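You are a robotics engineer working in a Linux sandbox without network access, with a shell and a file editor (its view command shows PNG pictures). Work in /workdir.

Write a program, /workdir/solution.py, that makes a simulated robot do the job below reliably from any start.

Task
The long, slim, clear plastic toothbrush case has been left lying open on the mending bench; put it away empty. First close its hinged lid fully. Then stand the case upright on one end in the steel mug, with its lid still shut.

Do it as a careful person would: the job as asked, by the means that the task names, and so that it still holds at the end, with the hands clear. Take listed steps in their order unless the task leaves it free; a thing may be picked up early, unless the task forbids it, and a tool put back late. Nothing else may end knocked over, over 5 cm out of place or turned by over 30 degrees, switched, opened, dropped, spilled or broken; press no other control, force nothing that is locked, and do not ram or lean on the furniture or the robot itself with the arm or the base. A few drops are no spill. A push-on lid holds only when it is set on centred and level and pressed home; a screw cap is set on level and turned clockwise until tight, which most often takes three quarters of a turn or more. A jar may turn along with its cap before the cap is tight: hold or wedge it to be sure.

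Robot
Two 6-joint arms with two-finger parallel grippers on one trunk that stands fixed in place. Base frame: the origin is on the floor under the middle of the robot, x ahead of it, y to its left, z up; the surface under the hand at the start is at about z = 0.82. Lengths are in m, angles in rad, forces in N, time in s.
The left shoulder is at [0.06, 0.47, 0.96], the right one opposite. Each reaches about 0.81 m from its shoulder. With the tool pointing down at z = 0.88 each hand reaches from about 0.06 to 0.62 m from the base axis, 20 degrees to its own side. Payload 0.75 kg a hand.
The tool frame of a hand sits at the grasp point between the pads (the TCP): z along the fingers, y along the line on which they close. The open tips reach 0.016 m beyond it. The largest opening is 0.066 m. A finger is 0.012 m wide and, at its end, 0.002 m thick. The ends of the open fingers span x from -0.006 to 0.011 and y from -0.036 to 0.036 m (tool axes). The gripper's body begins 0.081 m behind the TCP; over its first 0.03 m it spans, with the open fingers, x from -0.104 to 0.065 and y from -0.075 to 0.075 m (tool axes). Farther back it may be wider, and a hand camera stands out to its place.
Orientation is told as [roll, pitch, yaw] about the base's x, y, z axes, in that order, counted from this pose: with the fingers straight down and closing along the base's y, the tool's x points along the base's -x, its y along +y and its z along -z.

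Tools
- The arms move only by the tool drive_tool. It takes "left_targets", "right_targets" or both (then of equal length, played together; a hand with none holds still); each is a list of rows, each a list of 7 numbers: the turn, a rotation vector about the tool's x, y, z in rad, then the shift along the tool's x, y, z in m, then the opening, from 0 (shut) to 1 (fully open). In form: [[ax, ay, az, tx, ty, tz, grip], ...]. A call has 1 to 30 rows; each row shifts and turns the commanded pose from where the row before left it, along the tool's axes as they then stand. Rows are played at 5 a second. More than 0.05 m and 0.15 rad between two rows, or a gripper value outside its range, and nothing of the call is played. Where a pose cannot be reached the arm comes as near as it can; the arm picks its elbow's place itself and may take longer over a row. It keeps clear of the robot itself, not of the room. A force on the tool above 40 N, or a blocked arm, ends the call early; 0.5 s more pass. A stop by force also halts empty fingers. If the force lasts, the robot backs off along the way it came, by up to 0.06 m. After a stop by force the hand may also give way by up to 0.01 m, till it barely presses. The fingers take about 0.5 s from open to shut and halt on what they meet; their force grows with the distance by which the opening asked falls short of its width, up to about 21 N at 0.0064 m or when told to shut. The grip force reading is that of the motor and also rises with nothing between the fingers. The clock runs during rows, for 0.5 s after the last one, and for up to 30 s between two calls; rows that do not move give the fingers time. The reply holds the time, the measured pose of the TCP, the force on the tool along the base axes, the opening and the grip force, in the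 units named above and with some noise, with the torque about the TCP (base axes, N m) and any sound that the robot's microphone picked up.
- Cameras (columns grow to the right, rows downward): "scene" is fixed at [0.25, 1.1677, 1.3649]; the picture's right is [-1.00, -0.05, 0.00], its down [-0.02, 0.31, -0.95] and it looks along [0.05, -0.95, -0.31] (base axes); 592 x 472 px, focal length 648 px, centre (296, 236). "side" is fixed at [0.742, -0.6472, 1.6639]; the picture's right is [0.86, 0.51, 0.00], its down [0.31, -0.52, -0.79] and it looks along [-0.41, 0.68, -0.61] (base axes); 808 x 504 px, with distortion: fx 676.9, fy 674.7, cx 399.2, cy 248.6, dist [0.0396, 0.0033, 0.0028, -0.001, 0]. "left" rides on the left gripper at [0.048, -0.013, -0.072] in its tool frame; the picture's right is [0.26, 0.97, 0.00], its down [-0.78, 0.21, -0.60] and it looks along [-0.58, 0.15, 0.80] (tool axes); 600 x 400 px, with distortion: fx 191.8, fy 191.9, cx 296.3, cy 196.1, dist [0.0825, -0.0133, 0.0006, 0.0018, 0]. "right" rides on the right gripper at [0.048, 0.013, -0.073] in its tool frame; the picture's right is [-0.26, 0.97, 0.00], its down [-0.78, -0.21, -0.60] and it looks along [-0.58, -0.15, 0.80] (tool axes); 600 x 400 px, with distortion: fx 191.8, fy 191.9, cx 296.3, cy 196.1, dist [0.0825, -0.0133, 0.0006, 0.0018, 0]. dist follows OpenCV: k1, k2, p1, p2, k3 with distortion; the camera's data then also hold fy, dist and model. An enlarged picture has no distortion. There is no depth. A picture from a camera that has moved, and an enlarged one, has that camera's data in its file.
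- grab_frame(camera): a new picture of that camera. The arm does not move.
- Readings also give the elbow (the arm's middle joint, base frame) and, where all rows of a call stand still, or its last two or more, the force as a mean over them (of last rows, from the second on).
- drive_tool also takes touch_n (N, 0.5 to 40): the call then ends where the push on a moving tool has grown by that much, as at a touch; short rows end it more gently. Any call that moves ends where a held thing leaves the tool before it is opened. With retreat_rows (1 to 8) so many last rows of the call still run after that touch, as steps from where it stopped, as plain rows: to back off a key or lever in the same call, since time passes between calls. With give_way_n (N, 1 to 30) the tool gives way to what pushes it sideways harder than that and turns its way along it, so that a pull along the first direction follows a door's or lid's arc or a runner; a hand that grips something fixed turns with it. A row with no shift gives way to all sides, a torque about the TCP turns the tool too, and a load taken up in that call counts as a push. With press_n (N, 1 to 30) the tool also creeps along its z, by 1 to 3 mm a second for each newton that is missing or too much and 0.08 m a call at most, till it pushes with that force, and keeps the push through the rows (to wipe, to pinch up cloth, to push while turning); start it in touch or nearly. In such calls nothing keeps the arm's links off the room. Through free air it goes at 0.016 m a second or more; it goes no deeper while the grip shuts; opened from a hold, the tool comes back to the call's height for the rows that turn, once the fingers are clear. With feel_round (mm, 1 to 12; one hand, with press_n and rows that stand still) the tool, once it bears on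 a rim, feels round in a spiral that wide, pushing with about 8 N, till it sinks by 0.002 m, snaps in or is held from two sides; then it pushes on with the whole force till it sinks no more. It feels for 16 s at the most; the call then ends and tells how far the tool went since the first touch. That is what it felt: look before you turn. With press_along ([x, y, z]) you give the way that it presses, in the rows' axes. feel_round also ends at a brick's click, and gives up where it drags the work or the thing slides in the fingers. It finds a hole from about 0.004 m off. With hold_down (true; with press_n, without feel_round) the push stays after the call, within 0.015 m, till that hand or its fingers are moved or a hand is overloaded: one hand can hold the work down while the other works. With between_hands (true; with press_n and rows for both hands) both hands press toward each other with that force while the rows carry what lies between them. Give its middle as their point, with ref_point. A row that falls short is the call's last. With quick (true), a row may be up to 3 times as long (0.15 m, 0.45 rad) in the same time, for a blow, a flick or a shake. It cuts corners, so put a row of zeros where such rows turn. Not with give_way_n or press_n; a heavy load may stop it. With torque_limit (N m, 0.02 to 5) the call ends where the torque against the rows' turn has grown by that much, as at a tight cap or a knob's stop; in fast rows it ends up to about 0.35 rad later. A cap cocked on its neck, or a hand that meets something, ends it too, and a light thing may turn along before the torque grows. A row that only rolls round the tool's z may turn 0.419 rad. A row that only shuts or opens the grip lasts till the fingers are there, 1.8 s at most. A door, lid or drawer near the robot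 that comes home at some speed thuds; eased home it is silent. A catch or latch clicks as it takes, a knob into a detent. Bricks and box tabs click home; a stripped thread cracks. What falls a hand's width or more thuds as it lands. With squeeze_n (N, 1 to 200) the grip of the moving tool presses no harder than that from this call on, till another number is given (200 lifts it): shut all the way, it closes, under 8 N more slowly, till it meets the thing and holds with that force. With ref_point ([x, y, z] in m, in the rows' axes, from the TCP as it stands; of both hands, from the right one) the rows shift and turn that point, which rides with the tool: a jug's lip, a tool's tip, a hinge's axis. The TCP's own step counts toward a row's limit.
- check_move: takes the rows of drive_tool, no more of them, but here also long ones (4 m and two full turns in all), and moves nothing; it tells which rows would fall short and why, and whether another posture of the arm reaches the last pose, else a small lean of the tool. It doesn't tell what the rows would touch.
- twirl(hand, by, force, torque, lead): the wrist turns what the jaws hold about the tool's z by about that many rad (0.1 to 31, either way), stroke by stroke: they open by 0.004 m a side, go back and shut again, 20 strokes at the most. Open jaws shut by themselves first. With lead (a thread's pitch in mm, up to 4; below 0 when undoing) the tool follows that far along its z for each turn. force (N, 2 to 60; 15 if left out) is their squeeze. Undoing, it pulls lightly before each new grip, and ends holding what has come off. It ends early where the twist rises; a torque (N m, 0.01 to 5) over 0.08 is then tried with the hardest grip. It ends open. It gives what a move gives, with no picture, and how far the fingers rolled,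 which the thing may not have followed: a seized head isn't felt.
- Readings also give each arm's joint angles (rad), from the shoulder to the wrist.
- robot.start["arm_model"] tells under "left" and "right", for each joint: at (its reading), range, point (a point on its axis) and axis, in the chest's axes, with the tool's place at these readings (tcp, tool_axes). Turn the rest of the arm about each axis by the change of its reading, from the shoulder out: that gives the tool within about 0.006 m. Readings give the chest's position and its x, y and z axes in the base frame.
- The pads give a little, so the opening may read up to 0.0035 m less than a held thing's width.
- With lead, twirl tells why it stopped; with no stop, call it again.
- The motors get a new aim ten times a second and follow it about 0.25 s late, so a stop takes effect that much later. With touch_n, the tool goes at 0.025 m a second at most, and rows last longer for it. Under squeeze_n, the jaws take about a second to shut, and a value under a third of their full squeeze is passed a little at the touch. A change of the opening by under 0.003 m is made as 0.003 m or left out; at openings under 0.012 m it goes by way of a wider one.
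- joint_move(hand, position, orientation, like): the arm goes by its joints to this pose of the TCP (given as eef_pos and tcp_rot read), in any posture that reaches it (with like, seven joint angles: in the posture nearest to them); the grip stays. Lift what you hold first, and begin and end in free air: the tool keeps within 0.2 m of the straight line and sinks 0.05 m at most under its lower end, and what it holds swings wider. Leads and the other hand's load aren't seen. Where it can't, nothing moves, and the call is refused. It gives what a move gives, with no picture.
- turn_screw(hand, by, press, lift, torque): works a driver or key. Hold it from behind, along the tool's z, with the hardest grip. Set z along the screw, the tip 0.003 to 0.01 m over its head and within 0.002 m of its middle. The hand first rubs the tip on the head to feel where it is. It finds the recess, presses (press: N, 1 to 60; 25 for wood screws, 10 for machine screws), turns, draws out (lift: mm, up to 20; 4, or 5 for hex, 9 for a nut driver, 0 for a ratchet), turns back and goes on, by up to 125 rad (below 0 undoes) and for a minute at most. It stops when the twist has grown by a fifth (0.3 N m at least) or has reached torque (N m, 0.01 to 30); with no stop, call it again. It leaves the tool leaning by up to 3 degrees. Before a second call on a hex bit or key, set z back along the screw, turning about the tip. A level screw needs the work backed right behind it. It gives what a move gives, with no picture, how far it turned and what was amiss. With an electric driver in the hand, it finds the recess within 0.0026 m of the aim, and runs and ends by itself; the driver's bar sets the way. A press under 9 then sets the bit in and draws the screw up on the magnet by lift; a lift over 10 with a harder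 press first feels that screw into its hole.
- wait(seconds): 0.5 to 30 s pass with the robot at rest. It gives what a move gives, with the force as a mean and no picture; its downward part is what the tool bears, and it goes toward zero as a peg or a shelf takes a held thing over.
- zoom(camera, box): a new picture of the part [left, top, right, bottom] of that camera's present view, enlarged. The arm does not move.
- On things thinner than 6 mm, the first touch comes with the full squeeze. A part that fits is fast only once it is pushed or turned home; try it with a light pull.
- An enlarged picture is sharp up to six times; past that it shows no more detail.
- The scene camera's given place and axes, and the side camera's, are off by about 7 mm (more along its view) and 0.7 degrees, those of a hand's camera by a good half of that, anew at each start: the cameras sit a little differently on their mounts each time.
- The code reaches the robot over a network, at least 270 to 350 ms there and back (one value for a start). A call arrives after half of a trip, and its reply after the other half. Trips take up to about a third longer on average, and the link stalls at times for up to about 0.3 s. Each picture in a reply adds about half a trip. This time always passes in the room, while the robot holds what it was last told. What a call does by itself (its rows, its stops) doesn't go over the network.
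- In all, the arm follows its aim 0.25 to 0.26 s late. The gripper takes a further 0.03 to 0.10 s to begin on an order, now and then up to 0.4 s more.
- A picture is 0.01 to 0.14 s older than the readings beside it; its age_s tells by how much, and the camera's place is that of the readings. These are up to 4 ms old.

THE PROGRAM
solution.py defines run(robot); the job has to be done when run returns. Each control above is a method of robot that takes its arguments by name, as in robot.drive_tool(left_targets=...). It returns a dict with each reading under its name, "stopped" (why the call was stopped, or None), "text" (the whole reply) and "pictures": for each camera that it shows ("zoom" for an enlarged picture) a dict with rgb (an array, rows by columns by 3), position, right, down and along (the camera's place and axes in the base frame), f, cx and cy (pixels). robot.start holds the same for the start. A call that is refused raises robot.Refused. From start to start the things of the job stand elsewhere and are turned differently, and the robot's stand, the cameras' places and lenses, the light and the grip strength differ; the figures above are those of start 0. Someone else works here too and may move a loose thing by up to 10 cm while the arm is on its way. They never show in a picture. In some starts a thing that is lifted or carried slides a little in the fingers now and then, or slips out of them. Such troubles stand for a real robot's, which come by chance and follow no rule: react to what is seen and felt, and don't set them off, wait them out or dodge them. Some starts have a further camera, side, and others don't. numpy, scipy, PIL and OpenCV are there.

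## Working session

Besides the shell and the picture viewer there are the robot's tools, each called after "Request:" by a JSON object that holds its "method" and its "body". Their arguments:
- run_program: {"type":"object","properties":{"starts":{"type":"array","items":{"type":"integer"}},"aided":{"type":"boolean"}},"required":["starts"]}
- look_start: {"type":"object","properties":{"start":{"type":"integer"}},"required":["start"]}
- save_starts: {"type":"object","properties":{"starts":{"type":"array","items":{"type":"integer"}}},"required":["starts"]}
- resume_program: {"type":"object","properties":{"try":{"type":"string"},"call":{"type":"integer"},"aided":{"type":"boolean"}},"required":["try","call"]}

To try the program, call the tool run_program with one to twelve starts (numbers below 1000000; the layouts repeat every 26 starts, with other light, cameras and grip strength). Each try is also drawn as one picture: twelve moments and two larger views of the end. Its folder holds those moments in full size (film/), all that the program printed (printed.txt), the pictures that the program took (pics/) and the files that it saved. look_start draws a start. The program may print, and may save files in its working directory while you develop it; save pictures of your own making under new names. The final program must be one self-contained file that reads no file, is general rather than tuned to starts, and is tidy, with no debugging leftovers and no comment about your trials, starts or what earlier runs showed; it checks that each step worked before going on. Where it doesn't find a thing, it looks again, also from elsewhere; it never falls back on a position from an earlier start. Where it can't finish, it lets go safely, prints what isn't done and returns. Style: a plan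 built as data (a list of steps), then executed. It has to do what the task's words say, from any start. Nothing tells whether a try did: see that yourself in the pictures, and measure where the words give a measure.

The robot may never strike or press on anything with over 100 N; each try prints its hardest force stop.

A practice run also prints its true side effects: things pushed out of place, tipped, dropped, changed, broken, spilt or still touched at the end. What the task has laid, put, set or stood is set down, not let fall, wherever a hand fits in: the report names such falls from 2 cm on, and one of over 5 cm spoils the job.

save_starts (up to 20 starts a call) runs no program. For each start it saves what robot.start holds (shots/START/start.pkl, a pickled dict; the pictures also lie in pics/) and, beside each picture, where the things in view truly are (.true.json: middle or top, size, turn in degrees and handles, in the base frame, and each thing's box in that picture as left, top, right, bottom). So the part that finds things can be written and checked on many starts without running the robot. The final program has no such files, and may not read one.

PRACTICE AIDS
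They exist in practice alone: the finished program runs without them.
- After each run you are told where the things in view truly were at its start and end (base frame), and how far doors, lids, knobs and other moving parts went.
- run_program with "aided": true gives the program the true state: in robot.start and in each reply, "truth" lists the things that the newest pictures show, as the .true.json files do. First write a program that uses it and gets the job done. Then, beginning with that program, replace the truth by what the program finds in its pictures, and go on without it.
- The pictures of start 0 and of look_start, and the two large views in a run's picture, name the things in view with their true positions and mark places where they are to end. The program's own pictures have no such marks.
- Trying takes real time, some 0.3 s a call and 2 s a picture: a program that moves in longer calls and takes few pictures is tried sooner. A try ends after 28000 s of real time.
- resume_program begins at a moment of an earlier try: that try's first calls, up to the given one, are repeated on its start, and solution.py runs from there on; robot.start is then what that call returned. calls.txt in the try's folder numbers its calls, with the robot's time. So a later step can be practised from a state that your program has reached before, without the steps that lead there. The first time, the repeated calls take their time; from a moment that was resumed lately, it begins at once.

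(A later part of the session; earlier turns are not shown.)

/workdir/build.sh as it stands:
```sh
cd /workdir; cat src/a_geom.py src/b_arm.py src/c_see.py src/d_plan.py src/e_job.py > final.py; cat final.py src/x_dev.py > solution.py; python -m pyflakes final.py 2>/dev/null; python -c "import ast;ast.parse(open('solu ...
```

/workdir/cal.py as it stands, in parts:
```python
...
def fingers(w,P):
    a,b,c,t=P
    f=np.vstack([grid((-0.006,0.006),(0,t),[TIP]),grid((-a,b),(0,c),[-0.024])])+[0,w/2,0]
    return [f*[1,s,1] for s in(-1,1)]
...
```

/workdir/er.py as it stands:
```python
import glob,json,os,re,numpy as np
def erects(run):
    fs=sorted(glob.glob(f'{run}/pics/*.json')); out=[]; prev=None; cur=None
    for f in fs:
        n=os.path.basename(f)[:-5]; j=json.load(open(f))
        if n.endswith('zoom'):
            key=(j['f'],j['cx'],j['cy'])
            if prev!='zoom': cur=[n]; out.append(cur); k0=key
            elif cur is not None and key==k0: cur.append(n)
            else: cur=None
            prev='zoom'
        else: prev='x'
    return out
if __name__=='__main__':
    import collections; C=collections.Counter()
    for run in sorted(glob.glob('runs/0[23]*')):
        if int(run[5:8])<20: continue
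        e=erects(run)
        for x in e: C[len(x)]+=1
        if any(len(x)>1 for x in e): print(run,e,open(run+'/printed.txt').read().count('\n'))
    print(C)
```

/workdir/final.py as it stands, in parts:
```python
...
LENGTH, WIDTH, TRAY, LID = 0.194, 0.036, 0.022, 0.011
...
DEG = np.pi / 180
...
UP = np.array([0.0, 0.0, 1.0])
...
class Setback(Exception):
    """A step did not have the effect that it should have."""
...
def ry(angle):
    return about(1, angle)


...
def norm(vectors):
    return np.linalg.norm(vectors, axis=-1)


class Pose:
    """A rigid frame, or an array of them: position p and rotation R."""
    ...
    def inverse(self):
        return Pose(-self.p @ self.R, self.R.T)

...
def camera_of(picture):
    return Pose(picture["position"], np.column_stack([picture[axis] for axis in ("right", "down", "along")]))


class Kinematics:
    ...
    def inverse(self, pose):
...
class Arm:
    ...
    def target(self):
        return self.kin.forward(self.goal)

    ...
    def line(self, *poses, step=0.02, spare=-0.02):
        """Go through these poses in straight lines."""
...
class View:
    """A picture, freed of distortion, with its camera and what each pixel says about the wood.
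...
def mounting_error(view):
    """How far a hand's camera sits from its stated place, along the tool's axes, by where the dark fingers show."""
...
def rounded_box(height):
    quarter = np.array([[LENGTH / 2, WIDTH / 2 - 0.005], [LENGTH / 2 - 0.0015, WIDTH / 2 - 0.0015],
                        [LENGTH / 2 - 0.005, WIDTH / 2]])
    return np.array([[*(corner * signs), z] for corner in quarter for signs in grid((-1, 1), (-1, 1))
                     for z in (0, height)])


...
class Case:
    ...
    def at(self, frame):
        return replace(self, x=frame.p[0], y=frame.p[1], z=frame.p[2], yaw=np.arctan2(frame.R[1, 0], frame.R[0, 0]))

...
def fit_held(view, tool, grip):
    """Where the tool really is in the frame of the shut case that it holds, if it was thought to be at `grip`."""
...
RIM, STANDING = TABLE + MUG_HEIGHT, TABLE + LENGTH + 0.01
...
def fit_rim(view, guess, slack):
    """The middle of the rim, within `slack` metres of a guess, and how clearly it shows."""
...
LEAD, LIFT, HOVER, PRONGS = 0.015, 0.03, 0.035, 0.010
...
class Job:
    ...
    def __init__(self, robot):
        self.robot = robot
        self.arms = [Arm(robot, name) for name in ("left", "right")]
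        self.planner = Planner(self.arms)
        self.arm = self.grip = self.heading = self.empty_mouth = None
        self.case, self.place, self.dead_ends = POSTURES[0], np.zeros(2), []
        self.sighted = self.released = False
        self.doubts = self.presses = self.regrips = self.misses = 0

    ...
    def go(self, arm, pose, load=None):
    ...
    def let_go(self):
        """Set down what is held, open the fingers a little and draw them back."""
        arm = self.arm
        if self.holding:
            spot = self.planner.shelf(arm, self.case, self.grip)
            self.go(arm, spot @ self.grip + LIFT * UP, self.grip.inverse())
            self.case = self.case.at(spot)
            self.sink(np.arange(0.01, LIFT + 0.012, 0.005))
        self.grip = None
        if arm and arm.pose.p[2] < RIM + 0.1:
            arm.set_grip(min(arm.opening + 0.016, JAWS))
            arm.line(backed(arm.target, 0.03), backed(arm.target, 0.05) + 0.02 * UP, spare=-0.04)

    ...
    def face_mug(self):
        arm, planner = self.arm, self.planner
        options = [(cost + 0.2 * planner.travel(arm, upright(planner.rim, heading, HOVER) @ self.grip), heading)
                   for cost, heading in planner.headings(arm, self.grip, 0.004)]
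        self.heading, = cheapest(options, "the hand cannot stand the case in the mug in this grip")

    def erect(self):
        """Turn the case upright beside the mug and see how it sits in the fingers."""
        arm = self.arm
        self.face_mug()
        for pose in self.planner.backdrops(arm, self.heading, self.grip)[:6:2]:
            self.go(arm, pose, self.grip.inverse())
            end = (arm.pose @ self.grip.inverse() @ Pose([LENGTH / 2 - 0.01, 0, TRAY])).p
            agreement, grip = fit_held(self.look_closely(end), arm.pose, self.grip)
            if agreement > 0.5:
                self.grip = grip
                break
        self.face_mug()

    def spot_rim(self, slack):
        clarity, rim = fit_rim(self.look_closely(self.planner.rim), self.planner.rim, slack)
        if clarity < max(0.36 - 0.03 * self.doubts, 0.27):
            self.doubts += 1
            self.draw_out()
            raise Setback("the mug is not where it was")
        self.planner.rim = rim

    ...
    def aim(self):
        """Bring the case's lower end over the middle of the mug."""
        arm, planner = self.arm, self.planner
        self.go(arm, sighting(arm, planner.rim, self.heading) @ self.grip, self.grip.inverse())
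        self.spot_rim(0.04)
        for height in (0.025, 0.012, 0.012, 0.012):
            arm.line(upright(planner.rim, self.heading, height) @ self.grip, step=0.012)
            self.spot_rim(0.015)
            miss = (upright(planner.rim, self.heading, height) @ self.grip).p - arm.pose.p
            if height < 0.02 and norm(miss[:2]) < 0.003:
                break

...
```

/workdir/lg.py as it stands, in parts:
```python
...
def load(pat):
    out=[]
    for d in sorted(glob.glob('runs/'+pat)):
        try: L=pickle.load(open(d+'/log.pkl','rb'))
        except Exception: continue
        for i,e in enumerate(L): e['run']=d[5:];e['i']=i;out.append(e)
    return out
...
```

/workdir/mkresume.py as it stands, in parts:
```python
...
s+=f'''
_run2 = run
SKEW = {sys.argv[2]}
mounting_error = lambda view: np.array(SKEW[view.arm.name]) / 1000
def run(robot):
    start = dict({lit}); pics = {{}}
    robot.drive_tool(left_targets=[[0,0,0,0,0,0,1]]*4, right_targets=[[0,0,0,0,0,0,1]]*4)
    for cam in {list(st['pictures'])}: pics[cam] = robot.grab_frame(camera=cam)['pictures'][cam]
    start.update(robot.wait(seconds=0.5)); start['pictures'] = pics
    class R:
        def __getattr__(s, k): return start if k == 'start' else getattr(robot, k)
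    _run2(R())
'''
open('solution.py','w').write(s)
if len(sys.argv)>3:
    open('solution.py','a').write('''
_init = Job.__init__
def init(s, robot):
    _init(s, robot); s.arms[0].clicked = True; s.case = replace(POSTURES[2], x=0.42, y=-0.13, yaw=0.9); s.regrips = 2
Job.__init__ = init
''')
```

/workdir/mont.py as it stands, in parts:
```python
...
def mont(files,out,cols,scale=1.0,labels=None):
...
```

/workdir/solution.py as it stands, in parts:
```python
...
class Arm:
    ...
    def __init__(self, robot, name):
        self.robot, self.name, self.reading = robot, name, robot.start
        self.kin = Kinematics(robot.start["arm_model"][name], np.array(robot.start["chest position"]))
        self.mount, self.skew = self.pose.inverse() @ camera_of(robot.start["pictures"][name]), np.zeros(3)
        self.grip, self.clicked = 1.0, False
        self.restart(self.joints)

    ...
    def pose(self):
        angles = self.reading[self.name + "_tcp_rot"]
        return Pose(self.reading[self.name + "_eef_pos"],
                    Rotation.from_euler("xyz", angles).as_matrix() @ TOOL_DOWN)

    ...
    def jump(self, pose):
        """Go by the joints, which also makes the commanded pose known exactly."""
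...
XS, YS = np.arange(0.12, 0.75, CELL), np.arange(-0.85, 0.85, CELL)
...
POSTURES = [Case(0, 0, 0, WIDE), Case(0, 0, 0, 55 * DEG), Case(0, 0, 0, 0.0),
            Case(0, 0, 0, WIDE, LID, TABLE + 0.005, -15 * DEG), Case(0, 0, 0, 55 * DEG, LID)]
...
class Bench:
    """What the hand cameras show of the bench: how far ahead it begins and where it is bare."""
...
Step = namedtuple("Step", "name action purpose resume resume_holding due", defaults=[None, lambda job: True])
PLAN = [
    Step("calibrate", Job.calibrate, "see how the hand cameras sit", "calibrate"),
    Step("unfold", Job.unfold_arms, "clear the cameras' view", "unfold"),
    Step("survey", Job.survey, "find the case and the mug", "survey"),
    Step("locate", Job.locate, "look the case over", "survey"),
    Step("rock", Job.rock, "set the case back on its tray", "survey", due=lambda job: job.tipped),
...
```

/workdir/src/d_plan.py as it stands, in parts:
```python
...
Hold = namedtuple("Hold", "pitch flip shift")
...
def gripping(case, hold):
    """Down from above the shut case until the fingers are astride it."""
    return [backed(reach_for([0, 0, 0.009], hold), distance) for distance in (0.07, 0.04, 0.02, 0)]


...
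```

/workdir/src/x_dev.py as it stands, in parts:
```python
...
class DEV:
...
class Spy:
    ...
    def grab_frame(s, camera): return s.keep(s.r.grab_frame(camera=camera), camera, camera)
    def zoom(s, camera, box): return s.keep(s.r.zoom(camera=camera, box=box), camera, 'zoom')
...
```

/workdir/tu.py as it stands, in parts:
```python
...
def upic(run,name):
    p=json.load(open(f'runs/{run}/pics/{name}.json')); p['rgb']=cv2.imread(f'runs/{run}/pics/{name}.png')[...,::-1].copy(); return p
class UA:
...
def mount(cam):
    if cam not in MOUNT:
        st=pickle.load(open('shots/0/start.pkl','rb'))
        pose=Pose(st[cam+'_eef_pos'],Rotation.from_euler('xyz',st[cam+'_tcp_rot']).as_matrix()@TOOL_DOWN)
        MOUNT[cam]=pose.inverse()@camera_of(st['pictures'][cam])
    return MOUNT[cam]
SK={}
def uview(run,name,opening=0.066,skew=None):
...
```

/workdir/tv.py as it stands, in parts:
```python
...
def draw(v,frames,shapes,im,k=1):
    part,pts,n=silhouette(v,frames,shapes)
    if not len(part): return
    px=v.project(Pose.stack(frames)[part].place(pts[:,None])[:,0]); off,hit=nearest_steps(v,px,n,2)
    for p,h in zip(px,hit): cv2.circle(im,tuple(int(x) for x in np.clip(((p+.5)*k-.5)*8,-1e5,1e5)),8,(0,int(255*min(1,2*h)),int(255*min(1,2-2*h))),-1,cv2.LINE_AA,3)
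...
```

View /workdir/v/a.png

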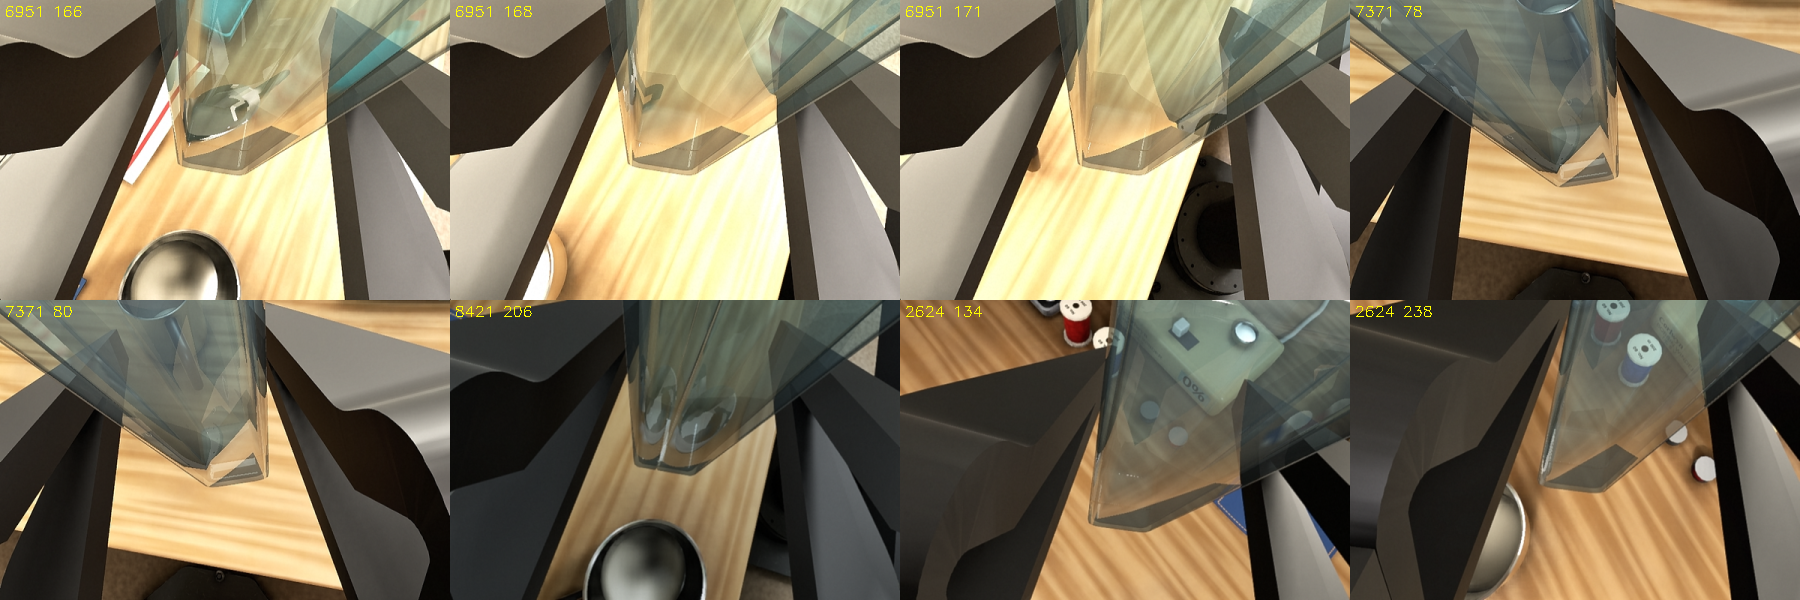

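```bash
cd /workdir && cat > t20.py <<'E'
from tu import *
from er import erects
exec(open('src/d_plan.py').read())
def zview(run,n):
    p=upic(run,n)
    # which hand: the last hand picture but one set
    fs=sorted(glob.glob(f'runs/{run}/pics/*.json')); i=[k for k,f in enumerate(fs) if n in f][0]
    cams=[f for f in fs[:i] if 'left' in f or 'right' in f]
    cam='left' if 'left' in cams[-3] else 'right'
    if (run,cam) not in SK: SK[run,cam]=mounting_error(uview(run,{'left':'002_left','right':'003_right'}[cam],0.066,np.zeros(3)))
    arm=UA(camera_of(p)@mount(cam).inverse(),0.0345,SK[run,cam])
    v=View(p,arm,False); v.im=np.ascontiguousarray(p['rgb'][...,::-1]); return v,cam
if __name__=='__main__':
  ims=[];names=[]
  for run,ns in [('037_start8421',['088_zoom','090_zoom','093_zoom','206_zoom']),('036_start6951',['166_zoom','168_zoom','171_zoom']),('036_start7371',['078_zoom'])]:
    for n in ns:
        v,cam=zview(run,n); tool=v.arm.pose
        # pitch from the tool's tilt
        pitch=np.arcsin(-tool.R[2,2]); grip=gripping(None,Hold(-np.round(pitch/DEG/10)*10*DEG,0.,-0.03))[-1]
        a,g=fit_held(v,tool,grip); out=[]
        for swing in np.arange(-1.2,1.21,0.2):
            g0=Pose(grip.p,ry(swing)@grip.R); a2,g2=fit_held(v,tool,g0)
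            out.append((a2,swing,g2))
        best=max(out,key=lambda o:o[0])
        print(run,n,cam,'pitch %.0f'%(pitch/DEG),'%.2f'%a,' '.join('%.2f'%o[0] for o in out),'| best swing %.0f'%(Rotation.from_matrix(best[2].R@grip.R.T).as_rotvec()[1]/DEG),1000*(best[2].p-grip.p))
        im=v.im.copy(); draw(v,[tool@best[2].inverse()],[rounded_box(TRAY+LID)],im); ims.append(cv2.resize(im,(600,400))); names.append(run[-4:]+n)
  mont(ims,'v/a.png',4,0.75,names)
E
python t20.py
```

```text
037_start8421 088_zoom left pitch 31 0.41 0.28 0.43 0.35 0.52 0.32 0.51 0.41 0.40 0.27 0.12 -0.53 -0.42 -0.21 | best swing -14 [25.914 -0.902 -5.175]
037_start8421 090_zoom left pitch 31 0.39 0.28 0.52 0.31 0.36 0.42 0.34 0.39 0.39 0.27 0.14 -0.37 -0.23 -0.18 | best swing -38 [-29.697  -1.549  -4.952]
037_start8421 093_zoom left pitch 31 0.34 0.30 0.27 0.26 0.30 0.40 0.36 0.34 0.31 0.27 0.13 -0.28 -0.26 -0.18 | best swing -5 [-1.095 -0.519 -3.597]
037_start8421 206_zoom left pitch 30 0.93 0.00 0.00 0.00 0.54 0.95 0.97 0.93 0.93 0.93 0.28 -0.37 -0.32 -0.27 | best swing -2 [-19.271  -0.754   3.221]
036_start6951 166_zoom left pitch 29 0.48 0.00 0.16 0.01 0.38 0.36 0.49 0.48 0.45 0.41 -0.11 -0.53 -0.33 -0.33 | best swing -1 [ 3.146  0.361 -2.701]
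036_start6951 168_zoom left pitch 29 -0.39 0.00 0.00 0.00 0.00 0.00 0.00 -0.39 -0.38 -0.39 -0.59 -0.19 -0.17 -0.17 | best swing -57 [0. 0. 0.]
036_start6951 171_zoom left pitch 29 -0.11 0.00 0.00 0.00 0.00 0.00 -0.07 -0.11 -0.07 -0.10 -0.63 -0.45 -0.45 -0.35 | best swing -46 [0. 0. 0.]
036_start7371 078_zoom right pitch 29 0.48 0.00 0.00 0.00 0.17 0.31 0.45 0.48 0.49 0.45 -0.01 -0.42 -0.43 -0.25 | best swing 0 [-8.457 -0.246  0.246]
```

View /workdir/v/a.png

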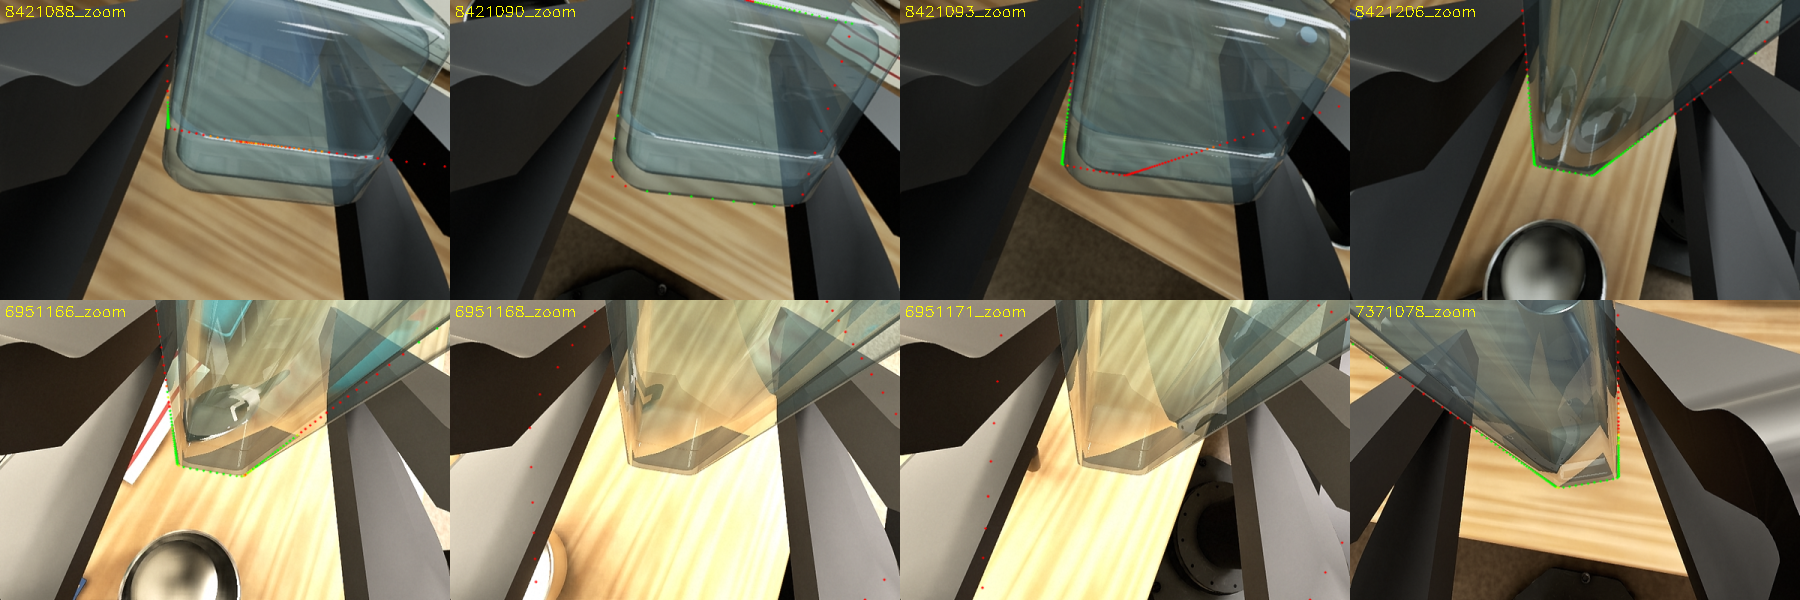

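```bash
cd /workdir && cat > t21.py <<'E'
from t20 import *
from multiprocessing import Pool
def f(a):
    run,ns=a; out=[]
    for n in ns:
        try:
            v,cam=zview(run,n); tool=v.arm.pose
            pitch=np.arcsin(-tool.R[2,2]); grip=gripping(None,Hold(-np.round(pitch/DEG/10)*10*DEG,0.,-0.03))[-1]
            out.append(round(float(fit_held(v,tool,grip)[0]),2))
        except Exception as e: out.append(-9)
    return out,run,ns[0]
jobs=[(run[5:],e) for run in sorted(glob.glob('runs/0[23]*')) if int(run[5:8]) in (20,28,29,30,35,36,37) for e in erects(run)]
with Pool(4) as p: R=p.map(f,jobs)
R.sort(key=lambda r:max(r[0]))
for r in R[:16]: print(r)
print(len(R),np.percentile([max(r[0]) for r in R],[10,25,50,75]))
E
timeout 550 python t21.py
```

```text
([-0.2], '029_start4486', '131_zoom')
([0.07], '037_start8631', '161_zoom')
([0.24], '037_start8631', '105_zoom')
([0.41, 0.39, 0.34], '037_start8421', '088_zoom')
([0.48, -0.39, -0.11], '036_start6951', '166_zoom')
([0.64], '036_start7161', '137_zoom')
([0.68], '028_start4171', '091_zoom')
([0.7], '020_start1259', '086_zoom')
([0.72], '020_start1154', '128_zoom')
([0.74], '029_start4381', '080_zoom')
([0.75], '030_start5536', '092_zoom')
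([0.75], '035_start6006', '105_zoom')
([0.77], '028_start3331', '104_zoom')
([0.77], '029_start4801', '083_zoom')
([0.78], '036_start7266', '101_zoom')
([0.79], '028_start4066', '095_zoom')
67 [0.692 0.825 0.95  0.96 ]
```

```bash
cd /workdir && cat runs/037_start8631/printed.txt; echo; cat runs/029_start4486/printed.txt; ls runs/037_start8631/pics | grep png | tr '\n' ' '; python - <<'E'
from tu import *
fs=[('029_start4486',131)]+[('037_start8631',int(f.split('/')[-1][:3])) for f in sorted(glob.glob('runs/037_start8631/pics/*zoom.png'))][:15]
ims=[cv2.resize(cv2.imread(glob.glob(f'runs/{r}/pics/{n:03d}_*.png')[0]),(600,400)) for r,n in fs]
mont(ims,'v/a.png',4,0.75,[f'{r[-4:]} {n}' for r,n in fs])
E
```

```text
fold: the case is not where it was
aim: the mug is not where it was
aim: the mug is not where it was
recheck: the case will not go in, held as it is
aim: the mug is not where it was
aim: the mug is not where it was
recheck: the case will not go in, held as it is
erect: stopped in row 4 (right hand): the held thing left the tool; the commanded pose is now the measured one
check: the case is not in the mug
Done: the case is shut and stands in the mug.

take: the case has slid in the fingers
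take: the case has slid in the fingers
erect: stopped in row 1 (right hand): the held thing left the tool; the commanded pose is now the measured one
check: the case is not in the mug
relay: the case cannot be brought within reach of the mug
relay: the case cannot be brought within reach of the mug
relay: the case cannot be brought within reach of the mug
relay: the case cannot be brought within reach of the mug
relay: the case cannot be brought within reach of the mug
relay: the case cannot be brought within reach of the mug
relay: the case cannot be brought within reach of the mug
relay: the case cannot be brought within reach of the mug
relay: the case cannot be brought within reach of the mug
relay: the case cannot be brought within reach of the mug
relay: the case cannot be brought within reach of the mug
relay: the case cannot be brought within reach of the mug
relay: the case cannot be brought within reach of the mug
relay: the case cannot be brought within reach of the mug
relay: the case cannot be brought within reach of the mug
relay: the case cannot be brought within reach of the mug
Not done: bring the case within reach of the mug; take the case; see where the mug is now; turn the case upright; bring the case over the mug; lower the case into the mug; let go of the case; see that the case stands in the mug.
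000_left.png 000_right.png 000_scene.png 000_side.png 002_left.png 003_right.png 009_scene.png 010_right.png 011_left.png 012_side.png 015_right.png 018_right.png 020_right.png 026_scene.png 027_right.png 028_left.png 029_side.png 032_right.png 034_right.png 037_right.png 039_right.png 042_right.png 050_right.png 053_right.png 062_right.png 064_right.png 066_right.png 075_right.png 077_right.png 080_right.png 082_right.png 086_right.png 088_scene.png 089_right.png 090_left.png 091_side.png 094_zoom.png 096_zoom.png 098_zoom.png 100_scene.png 101_right.png 102_left.png 103_side.png 105_zoom.png 107_zoom.png 124_scene.png 125_right.png 126_left.png 127_side.png 130_right.png 132_right.png 134_right.png 136_right.png 139_right.png 143_right.png 144_scene.png 145_right.png 146_left.png 147_side.png 149_zoom.png 151_zoom.png 154_zoom.png 156_scene.png 157_right.png 158_left.png 159_side.png 161_zoom.png 163_zoom.png 177_scene.png 178_right.png 179_left.png 180_side.png 183_right.png 185_right.png 187_right.png 189_right.png 191_right.png 196_right.png 197_scene.png 198_right.png 199_left.png 200_side.png 205_right.png 208_scene.png 209_right.png 210_left.png 211_side.png 212_scene.png 213_right.png 214_left.png 215_side.png 218_right.png 220_right.png 222_right.png 224_right.png 226_right.png 230_right.png 231_scene.png 232_right.png 233_left.png 234_side.png 236_zoom.png 238_zoom.png 240_zoom.png 242_zoom.png 253_zoom.png 265_right.png 270_scene.png 271_right.png 272_left.png 273_side.png 
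```

View /workdir/v/a.png

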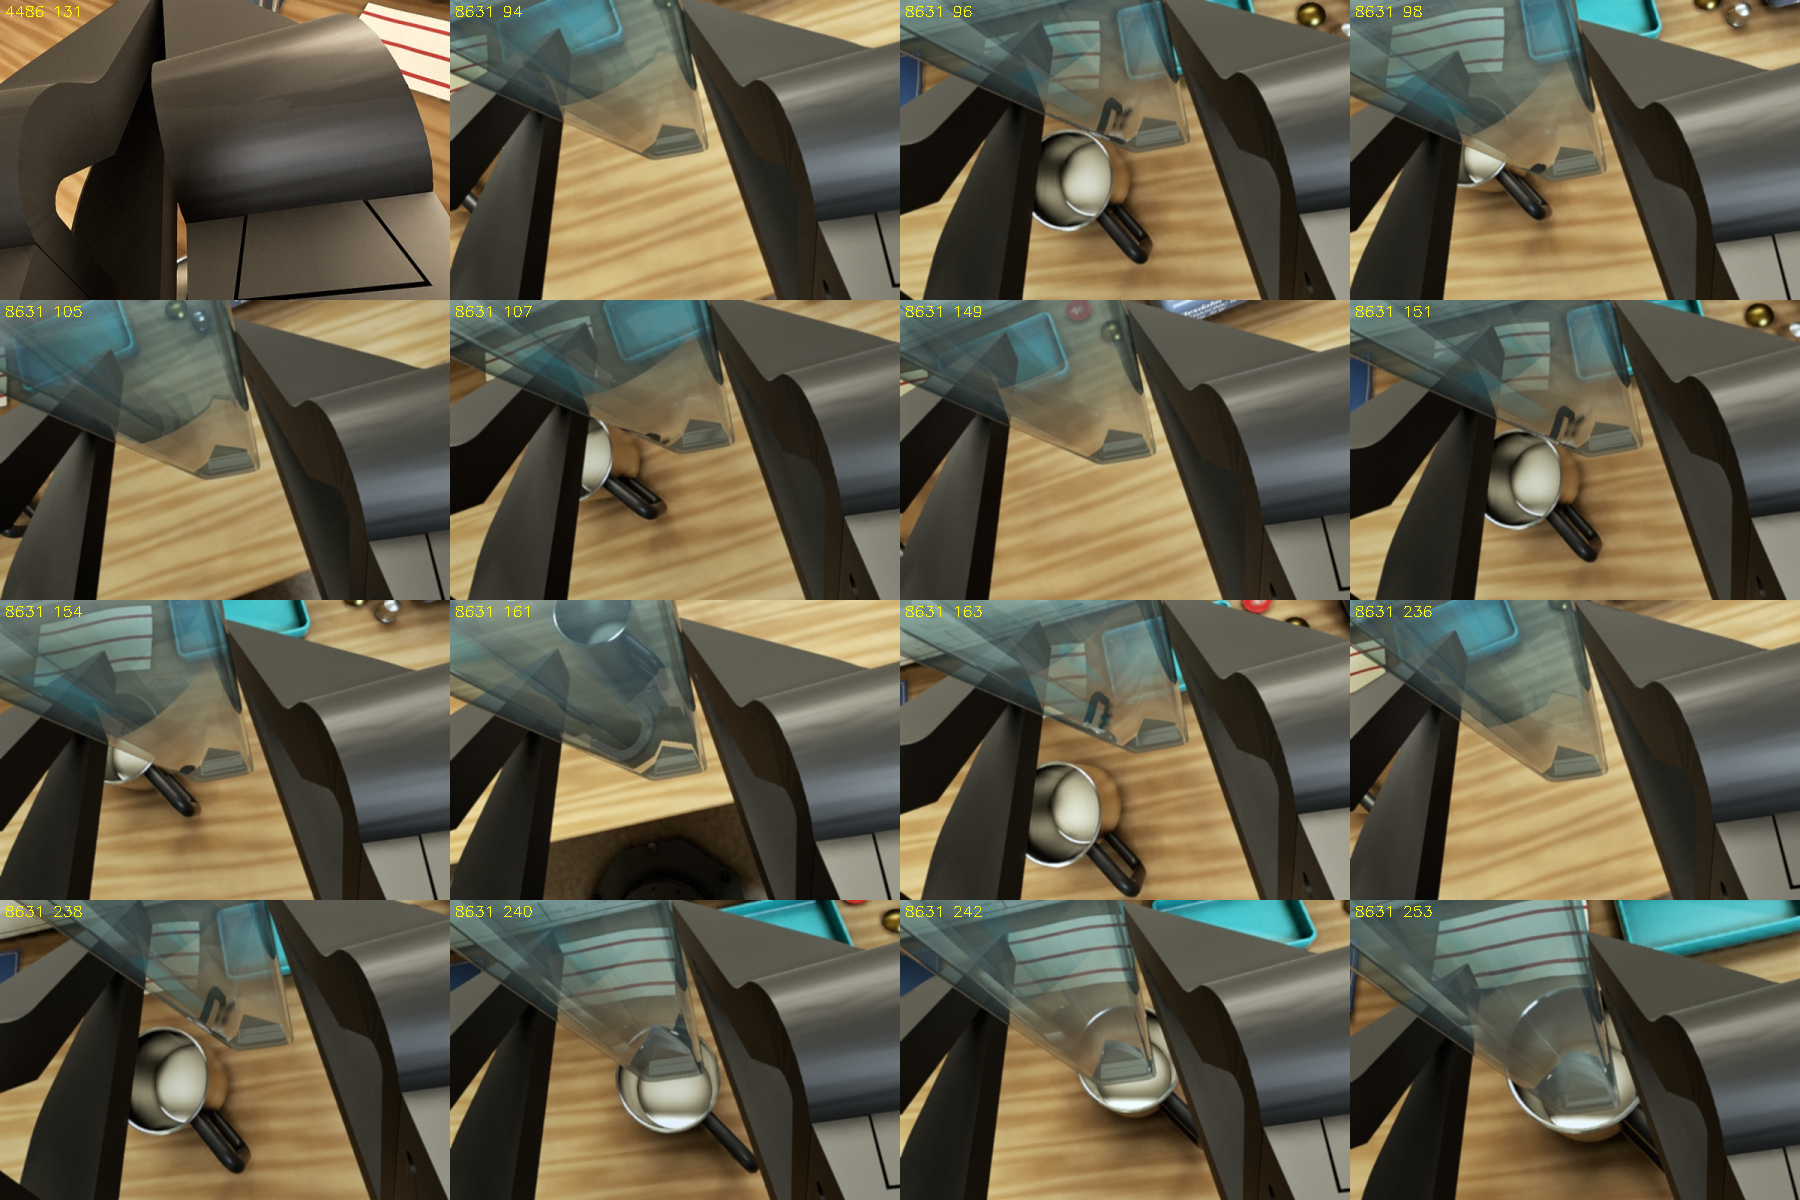

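```bash
cd /workdir && cat > t22.py <<'E'
from tu import *
from er import erects
from multiprocessing import Pool
def zv(run,n):
    p=upic(run,n)
    cam=min(('left','right'),key=lambda c:abs((camera_of(p)@mount(c).inverse()).R[2,1]))
    if (run,cam) not in SK: SK[run,cam]=mounting_error(uview(run,{'left':'002_left','right':'003_right'}[cam],0.066,np.zeros(3)))
    arm=UA(camera_of(p)@mount(cam).inverse(),0.0345,SK[run,cam])
    v=View(p,arm,False); v.im=np.ascontiguousarray(p['rgb'][...,::-1]); return v
def f(a):
    run,n=a; v=zv(run,n); h,w=v.seen.shape
    ray=v.camera.R@np.r_[np.array([w/2,h/2])-v.centre,v.focal]; guess=v.camera.p+ray*(RIM-v.camera.p[2])/ray[2]
    out=[fit_rim(v,guess,s) for s in (0.04,0.07)]
    return run,n,[(round(float(c),2),np.round(1000*(r-guess)).astype(int).tolist()) for c,r in out]
if __name__=='__main__':
  jobs=[]
  for run in sorted(glob.glob('runs/0[23]*')):
    if int(run[5:8]) in (20,28,29,30,35,36,37):
        names=[os.path.basename(x)[:-4] for x in sorted(glob.glob(run+'/pics/*.png'))]
        for e in erects(run):
            nx=names[names.index(e[-1])+1]
            if nx.endswith('zoom'): jobs.append((run[5:],nx))
  with Pool(4) as p: R=p.map(f,jobs)
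  same=0
  for run,n,(a,b) in R:
    if norm(np.subtract(a[1],b[1]))>3 or max(map(abs,b[1][:2]))>28 or b[0]<0.5: print(run,n,a,b)
    else: same+=1
  print(len(R),same)
E
timeout 550 python t22.py
```

```text
020_start1259 088_zoom (0.49, [4, -3, 0]) (0.49, [4, -3, 0])
028_start3121 090_zoom (0.47, [-5, -40, 4]) (0.82, [0, -57, -8])
030_start5641 079_zoom (0.49, [3, 6, 4]) (0.49, [3, 6, 4])
037_start8001 111_zoom (0.3, [-38, -25, -4]) (0.85, [-54, -26, -4])
037_start8631 096_zoom (0.45, [-9, 39, 16]) (0.79, [-10, 46, 0])
037_start8631 107_zoom (0.26, [31, -15, 8]) (0.26, [-30, 70, 0])
037_start8631 151_zoom (0.4, [-40, -31, 0]) (0.71, [-9, 47, 0])
037_start8631 163_zoom (0.37, [36, 37, 0]) (0.73, [-28, 61, 0])
037_start8631 238_zoom (0.41, [-1, 39, 0]) (0.78, [-9, 48, 0])
64 55
```

```bash
cd /workdir && python - <<'E'
p='src/e_job.py'; s=open(p).read()
def rep(a,b):
    global s
    assert s.count(a)==1,a
    s=s.replace(a,b)
rep("self.doubts = self.presses = self.regrips = self.misses = 0","self.doubts = self.presses = self.regrips = self.misses = self.unseen_grips = 0")
rep('''        """Set down what is held, open the fingers a little and draw them back."""
''','''        """Set down what is held, open the fingers a little and draw them back.

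        The way down is straight, so that the bench levels a case that has swung in the fingers.
        """
''')
rep('''            self.go(arm, spot @ self.grip + LIFT * UP, self.grip.inverse())
            self.case = self.case.at(spot)
''','''            laid = spot @ self.grip
            self.go(arm, laid + np.clip(arm.target.p[2] - laid.p[2], LIFT, 0.11) * UP, self.grip.inverse())
            arm.line(laid + LIFT * UP, step=0.008)
            self.case = self.case.at(spot)
''')
rep('''            if agreement > 0.5:
                self.grip = grip
                break
        self.face_mug()
''','''            if agreement > 0.58:
                self.grip = grip
                break
        else:
            self.unseen_grips += 1
            if self.unseen_grips == 1:
                raise Setback("the case does not show as it should sit in the fingers")
        self.face_mug()
''')
rep("self.spot_rim(0.04)","self.spot_rim(0.08)")
open(p,'w').write(s)
E
sh build.sh; cp final.py solution.py; diff old/final_v20.py solution.py; mkdir -p old/v21 && cp src/* old/v21/ && cp final.py old/final_v21.py
```

```text
1029c1029
<         self.doubts = self.presses = self.regrips = self.misses = 0
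---
>         self.doubts = self.presses = self.regrips = self.misses = self.unseen_grips = 0
1130c1130,1133
<         """Set down what is held, open the fingers a little and draw them back."""
---
>         """Set down what is held, open the fingers a little and draw them back.
> 
>         The way down is straight, so that the bench levels a case that has swung in the fingers.
>         """
1134c1137,1139
<             self.go(arm, spot @ self.grip + LIFT * UP, self.grip.inverse())
---
>             laid = spot @ self.grip
>             self.go(arm, laid + np.clip(arm.target.p[2] - laid.p[2], LIFT, 0.11) * UP, self.grip.inverse())
>             arm.line(laid + LIFT * UP, step=0.008)
1330c1335
<             if agreement > 0.5:
---
>             if agreement > 0.58:
1332a1338,1341
>         else:
>             self.unseen_grips += 1
>             if self.unseen_grips == 1:
>                 raise Setback("the case does not show as it should sit in the fingers")
1352c1361
<         self.spot_rim(0.04)
---
>         self.spot_rim(0.08)
```

Request:
{"method": "run_program", "body": {"starts": [8421,8631,6951]}}

```text
start 8421: the program ran to its end; ended at 173 s after 103 calls; force stops 0; side effects: none; picture: runs/038_start8421/film.png
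truly, at the start (base frame, m): travel case lid middle [0.402, -0.093, 0.856], turned to 110.0 degrees (shut 0.0, open 110.0); toothbrush travel case middle [0.405, -0.06, 0.831], turned 174.0 degrees; steel mug middle [0.414, 0.283, 0.864], turned -152.0 degrees; toothbrush middle [0.42, -0.24, 0.828], turned 90.0 degrees; stitch length dial middle [0.684, -0.175, 1.053], turned to 60.0 degrees (shut 0.0, open 180.0); thread tension dial middle [0.689, 0.105, 1.058], turned to 90.0 degrees (shut 0.0, open 180.0); notions tray middle [0.595, -0.18, 0.83], turned -90.0 degrees; striped hem sample middle [0.603, -0.023, 0.821], its own corners [[0.57, 0.047, 0.822], [0.561, -0.082, 0.822], [0.634, -0.093, 0.821], [0.643, 0.037, 0.821]], 100% lying open; sewing start button middle [0.697, 0.098, 1.01], slid to -0.0 (shut 0.0, open 0.003); thimble middle [0.563, -0.32, 0.831], turned 90.0 degrees; sewing machine power switch middle [0.687, -0.168, 0.92], slid to 0.0 (shut 0.0, open 0.014)
truly, at the end (base frame, m): travel case lid middle [0.383, 0.266, 0.921], turned to 0.0 degrees (shut 0.0, open 110.0); toothbrush travel case middle [0.401, 0.275, 0.921], turned -62.0 degrees; steel mug middle [0.414, 0.283, 0.864], turned -152.0 degrees; toothbrush middle [0.42, -0.24, 0.828], turned 90.0 degrees
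truly, parts that move: travel case lid turns from 0 (shut) to 110 (open) degrees: 110 at the start, -0 to 110 on the way, 0 at the end; stitch length dial turns from 0 (shut) to 180 (open) degrees: 60 at the start, 60 to 60 on the way, 60 at the end; thread tension dial turns from 0 (shut) to 180 (open) degrees: 90 at the start, 90 to 90 on the way, 90 at the end; sewing start button slides from 0 (shut) to 3 (open) mm: -0 at the start, -0 to -0 on the way, -0 at the end; sewing machine power switch slides from 0 (shut) to 14 (open) mm: 0 at the start, 0 to 0 on the way, 0 at the end; needle bar slides from 0 (shut) to 10 (open) mm: 0 at the start, 0 to 0 on the way, 0 at the end; sewing hand wheel turns from 0 (shut) to 360 (open) degrees: -0 at the start, -0 to -0 on the way, -0 at the end; presser foot lever slides from 0 (shut) to 14 (open) mm: 0 at the start, 0 to 0 on the way, 0 at the end
Done: the case is shut and stands in the mug.

start 8631: the program ran to its end; ended at 154 s after 99 calls; force stops 0; side effects: none; picture: runs/038_start8631/film.png
truly, at the start (base frame, m): travel case lid middle [0.334, -0.295, 0.856], turned to 110.0 degrees (shut 0.0, open 110.0); toothbrush travel case middle [0.362, -0.312, 0.831], turned 59.0 degrees; steel mug middle [0.457, -0.128, 0.864], turned 35.0 degrees; thread spool middle [0.575, 0.42, 0.845], turned 90.0 degrees; stitch length dial middle [0.684, -0.225, 1.053], turned to 60.0 degrees (shut 0.0, open 180.0); thread spool middle [0.575, 0.37, 0.845], turned 90.0 degrees; cloth-wrapped button blank middle [0.585, 0.482, 0.828], turned 90.0 degrees; thimble middle [0.563, -0.37, 0.831], turned 90.0 degrees; cloth-wrapped button blank middle [0.585, 0.518, 0.828], turned 90.0 degrees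; press ram middle [0.655, 0.64, 0.95], slid to -0.0 (shut 0.0, open 0.058); toothbrush middle [0.42, -0.57, 0.828], turned 90.0 degrees; brass button middle [0.59, -0.35, 0.824], turned 90.0 degrees
truly, at the end (base frame, m): travel case lid middle [0.462, -0.116, 0.921], turned to -0.0 degrees (shut 0.0, open 110.0); toothbrush travel case middle [0.483, -0.117, 0.921], turned 49.0 degrees; steel mug middle [0.457, -0.128, 0.864], turned 35.0 degrees
truly, parts that move: travel case lid turns from 0 (shut) to 110 (open) degrees: 110 at the start, -0 to 110 on the way, -0 at the end; stitch length dial turns from 0 (shut) to 180 (open) degrees: 60 at the start, 60 to 60 on the way, 60 at the end; press ram slides from 0 (shut) to 58 (open) mm: -0 at the start, -0 to -0 on the way, -0 at the end; ultrasonic start button slides from 0 (shut) to 3 (open) mm: -0 at the start, -0 to -0 on the way, -0 at the end; sewing machine power switch slides from 0 (shut) to 14 (open) mm: 0 at the start, 0 to 0 on the way, 0 at the end; sewing hand wheel turns from 0 (shut) to 360 (open) degrees: -0 at the start, -0 to -0 on the way, -0 at the end; thread tension dial turns from 0 (shut) to 180 (open) degrees: 90 at the start, 90 to 90 on the way, 90 at the end; sewing start button slides from 0 (shut) to 3 (open) mm: -0 at the start, -0 to -0 on the way, -0 at the end
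Done: the case is shut and stands in the mug.

start 6951: the program ran to its end; ended at 378 s after 217 calls; force stops 0; side effects: none; picture: runs/038_start6951/film.png
truly, at the start (base frame, m): travel case lid middle [0.423, -0.196, 0.856], turned to 110.0 degrees (shut 0.0, open 110.0); toothbrush travel case middle [0.434, -0.227, 0.831], turned 20.0 degrees; steel mug middle [0.479, 0.157, 0.864], turned -17.0 degrees; thread spool middle [0.575, 0.47, 0.845], turned 90.0 degrees; thread spool middle [0.575, 0.52, 0.845], turned 90.0 degrees; toothbrush middle [0.42, -0.42, 0.828], turned 90.0 degrees; spare bobbin middle [0.572, 0.4, 0.826], turned 90.0 degrees; bobbin winder switch middle [0.642, 0.437, 0.872], slid to 0.0 (shut 0.0, open 0.014); bobbin middle [0.575, 0.36, 0.826], turned 90.0 degrees; cloth-wrapped button blank middle [0.585, 0.582, 0.828], turned 90.0 degrees; cloth-wrapped button blank middle [0.585, 0.618, 0.828], turned 90.0 degrees; thimble middle [0.563, -0.27, 0.831], turned 90.0 degrees; cloth-wrapped button blank middle [0.62, 0.582, 0.828], turned 90.0 degrees; blanks tray middle [0.62, 0.6, 0.827], turned 0.0 degrees; bobbin winder middle [0.675, 0.43, 0.858], turned -90.0 degrees; stitch length dial middle [0.684, -0.125, 1.053], turned to 60.0 degrees (shut 0.0, open 180.0)
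truly, at the end (base frame, m): travel case lid middle [0.501, 0.159, 0.921], turned to 0.0 degrees (shut 0.0, open 110.0); toothbrush travel case middle [0.507, 0.14, 0.921], turned 10.0 degrees; steel mug middle [0.479, 0.157, 0.864], turned -17.0 degrees; toothbrush middle [0.42, -0.42, 0.828], turned 90.0 degrees
truly, parts that move: travel case lid turns from 0 (shut) to 110 (open) degrees: 110 at the start, -0 to 110 on the way, 0 at the end; bobbin winder switch slides from 0 (shut) to 14 (open) mm: 0 at the start, 0 to 0 on the way, 0 at the end; stitch length dial turns from 0 (shut) to 180 (open) degrees: 60 at the start, 60 to 60 on the way, 60 at the end; ultrasonic start button slides from 0 (shut) to 3 (open) mm: -0 at the start, -0 to -0 on the way, -0 at the end; winder chuck turns from 0 (shut) to 360 (open) degrees: 0 at the start, 0 to 0 on the way, 0 at the end; sewing machine power switch slides from 0 (shut) to 14 (open) mm: 0 at the start, 0 to 0 on the way, 0 at the end; sewing hand wheel turns from 0 (shut) to 360 (open) degrees: -0 at the start, -0 to -0 on the way, -0 at the end; sewing start button slides from 0 (shut) to 3 (open) mm: -0 at the start, -0 to -0 on the way, -0 at the end
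take: the case is not where it was
take: the case is not where it was
erect: the case does not show as it should sit in the fingers
check: the case is not in the mug
lower: the case met the mug's rim
Done: the case is shut and stands in the mug.
```

Request:
{"method": "save_starts", "body": {"starts": [8421]}}

```text
shots/8421: start.pkl, pics/000_scene.true.json, pics/000_right.true.json, pics/000_left.true.json, pics/000_side.true.json
```

```bash
cd /workdir && sed -n 70,78p runs/037_start8421/calls.txt && cat > mk21.py <<'E'
from tu import *
exec(open('src/d_plan.py').read())
st=pickle.load(open('shots/8421/start.pkl','rb'))
lit=json.dumps({k:st[k] for k in('arm_model','chest position')},default=lambda a:a.tolist()).replace('false','False')
v=uview('037_start8421','081_left',0.0345); uview('037_start8421','083_right',0.0)
grip=gripping(None,Hold(-30*DEG,0.,-0.03))[-1]; fr=v.arm.pose@grip.inverse(); print(fr.p,fr.R)
sk={c:SK['037_start8421',c].tolist() for c in('left','right')}
s=open('solution.py').read()+f'''
_run2 = run
def run(robot):
    start = dict({lit}); pics = {{}}
    for cam in {list(st['pictures'])}: pics[cam] = robot.grab_frame(camera=cam)['pictures'][cam]
    start.update(robot.wait(seconds=0.5)); start['pictures'] = pics
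    class R:
        def __getattr__(s, k): return start if k == 'start' else getattr(robot, k)
    def prepare(job):
        DEV.job = job
        for arm in job.arms: arm.skew = np.array({sk}[arm.name]); arm.grip = 0.0
        for arm in job.arms: arm.jump(arm.pose)
        job.arm = job.arms[0]; job.arm.clicked = True
        job.grip = gripping(None, Hold(-30 * DEG, 0., -0.03))[-1]
        job.case = replace(POSTURES[2], x={fr.p[0]}, y={fr.p[1]}, yaw={np.arctan2(fr.R[1,0],fr.R[0,0])})
        job.planner.rim = np.array([0.394, 0.272, RIM]); job.empty_mouth = np.zeros(4)
        b = Bench.__new__(Bench); b.edge = 0.32; b.free = (XS[:, None] > 0.32) & (XS[:, None] < 0.55) & (YS > -0.2); job.planner.bench = b
        raise Setback("swung")
    PLAN[0] = Step("calibrate", prepare, "x", "check")
    _run2(R())
'''
open('solution.py','w').write(s)
E
sh build.sh; python mk21.py
```

```text
70 126.5 s grab_frame
71 132.1 s drive_tool
72 132.5 s zoom
73 135.0 s drive_tool
74 135.3 s zoom
75 139.4 s drive_tool
76 139.7 s zoom
77 142.6 s drive_tool
78 142.9 s zoom
[ 0.377 -0.057  0.854] [[-0.366  0.931  0.006]
 [-0.931 -0.366 -0.007]
 [-0.005 -0.008  1.   ]]
```

Request:
{"method": "resume_program", "body": {"try": "037_start8421", "call": 76, "aided": true}}

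```text
start 8421: the program ran to its end; ended at 282 s after 83 calls; force stops 0; side effects: none; picture: runs/040_start8421/film.png
truly, at the start (base frame, m): travel case lid middle [0.402, -0.093, 0.856], turned to 110.0 degrees (shut 0.0, open 110.0); toothbrush travel case middle [0.405, -0.06, 0.831], turned 174.0 degrees; steel mug middle [0.414, 0.283, 0.864], turned -152.0 degrees; toothbrush middle [0.42, -0.24, 0.828], turned 90.0 degrees; stitch length dial middle [0.684, -0.175, 1.053], turned to 60.0 degrees (shut 0.0, open 180.0); thread tension dial middle [0.689, 0.105, 1.058], turned to 90.0 degrees (shut 0.0, open 180.0); notions tray middle [0.595, -0.18, 0.83], turned -90.0 degrees; striped hem sample middle [0.603, -0.023, 0.821], its own corners [[0.57, 0.047, 0.822], [0.561, -0.082, 0.822], [0.634, -0.093, 0.821], [0.643, 0.037, 0.821]], 100% lying open; sewing start button middle [0.697, 0.098, 1.01], slid to -0.0 (shut 0.0, open 0.003); thimble middle [0.563, -0.32, 0.831], turned 90.0 degrees; sewing machine power switch middle [0.687, -0.168, 0.92], slid to 0.0 (shut 0.0, open 0.014)
truly, at the end (base frame, m): travel case lid middle [0.384, 0.266, 0.921], turned to 0.0 degrees (shut 0.0, open 110.0); toothbrush travel case middle [0.402, 0.276, 0.921], turned 117.0 degrees; steel mug middle [0.413, 0.283, 0.864], turned -152.0 degrees; toothbrush middle [0.42, -0.24, 0.828], turned 90.0 degrees
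truly, parts that move: travel case lid turns from 0 (shut) to 110 (open) degrees: 110 at the start, -0 to 110 on the way, 0 at the end; stitch length dial turns from 0 (shut) to 180 (open) degrees: 60 at the start, 60 to 60 on the way, 60 at the end; thread tension dial turns from 0 (shut) to 180 (open) degrees: 90 at the start, 90 to 90 on the way, 90 at the end; sewing start button slides from 0 (shut) to 3 (open) mm: -0 at the start, -0 to -0 on the way, -0 at the end; sewing machine power switch slides from 0 (shut) to 14 (open) mm: 0 at the start, 0 to 0 on the way, 0 at the end; needle bar slides from 0 (shut) to 10 (open) mm: 0 at the start, 0 to 0 on the way, 0 at the end; presser foot lever slides from 0 (shut) to 14 (open) mm: 0 at the start, 0 to 0 on the way, 0 at the end; bobbin winder switch slides from 0 (shut) to 14 (open) mm: 0 at the start, 0 to 0 on the way, 0 at the end
calibrate: swung
check: the case is not in the mug
Done: the case is shut and stands in the mug.
```

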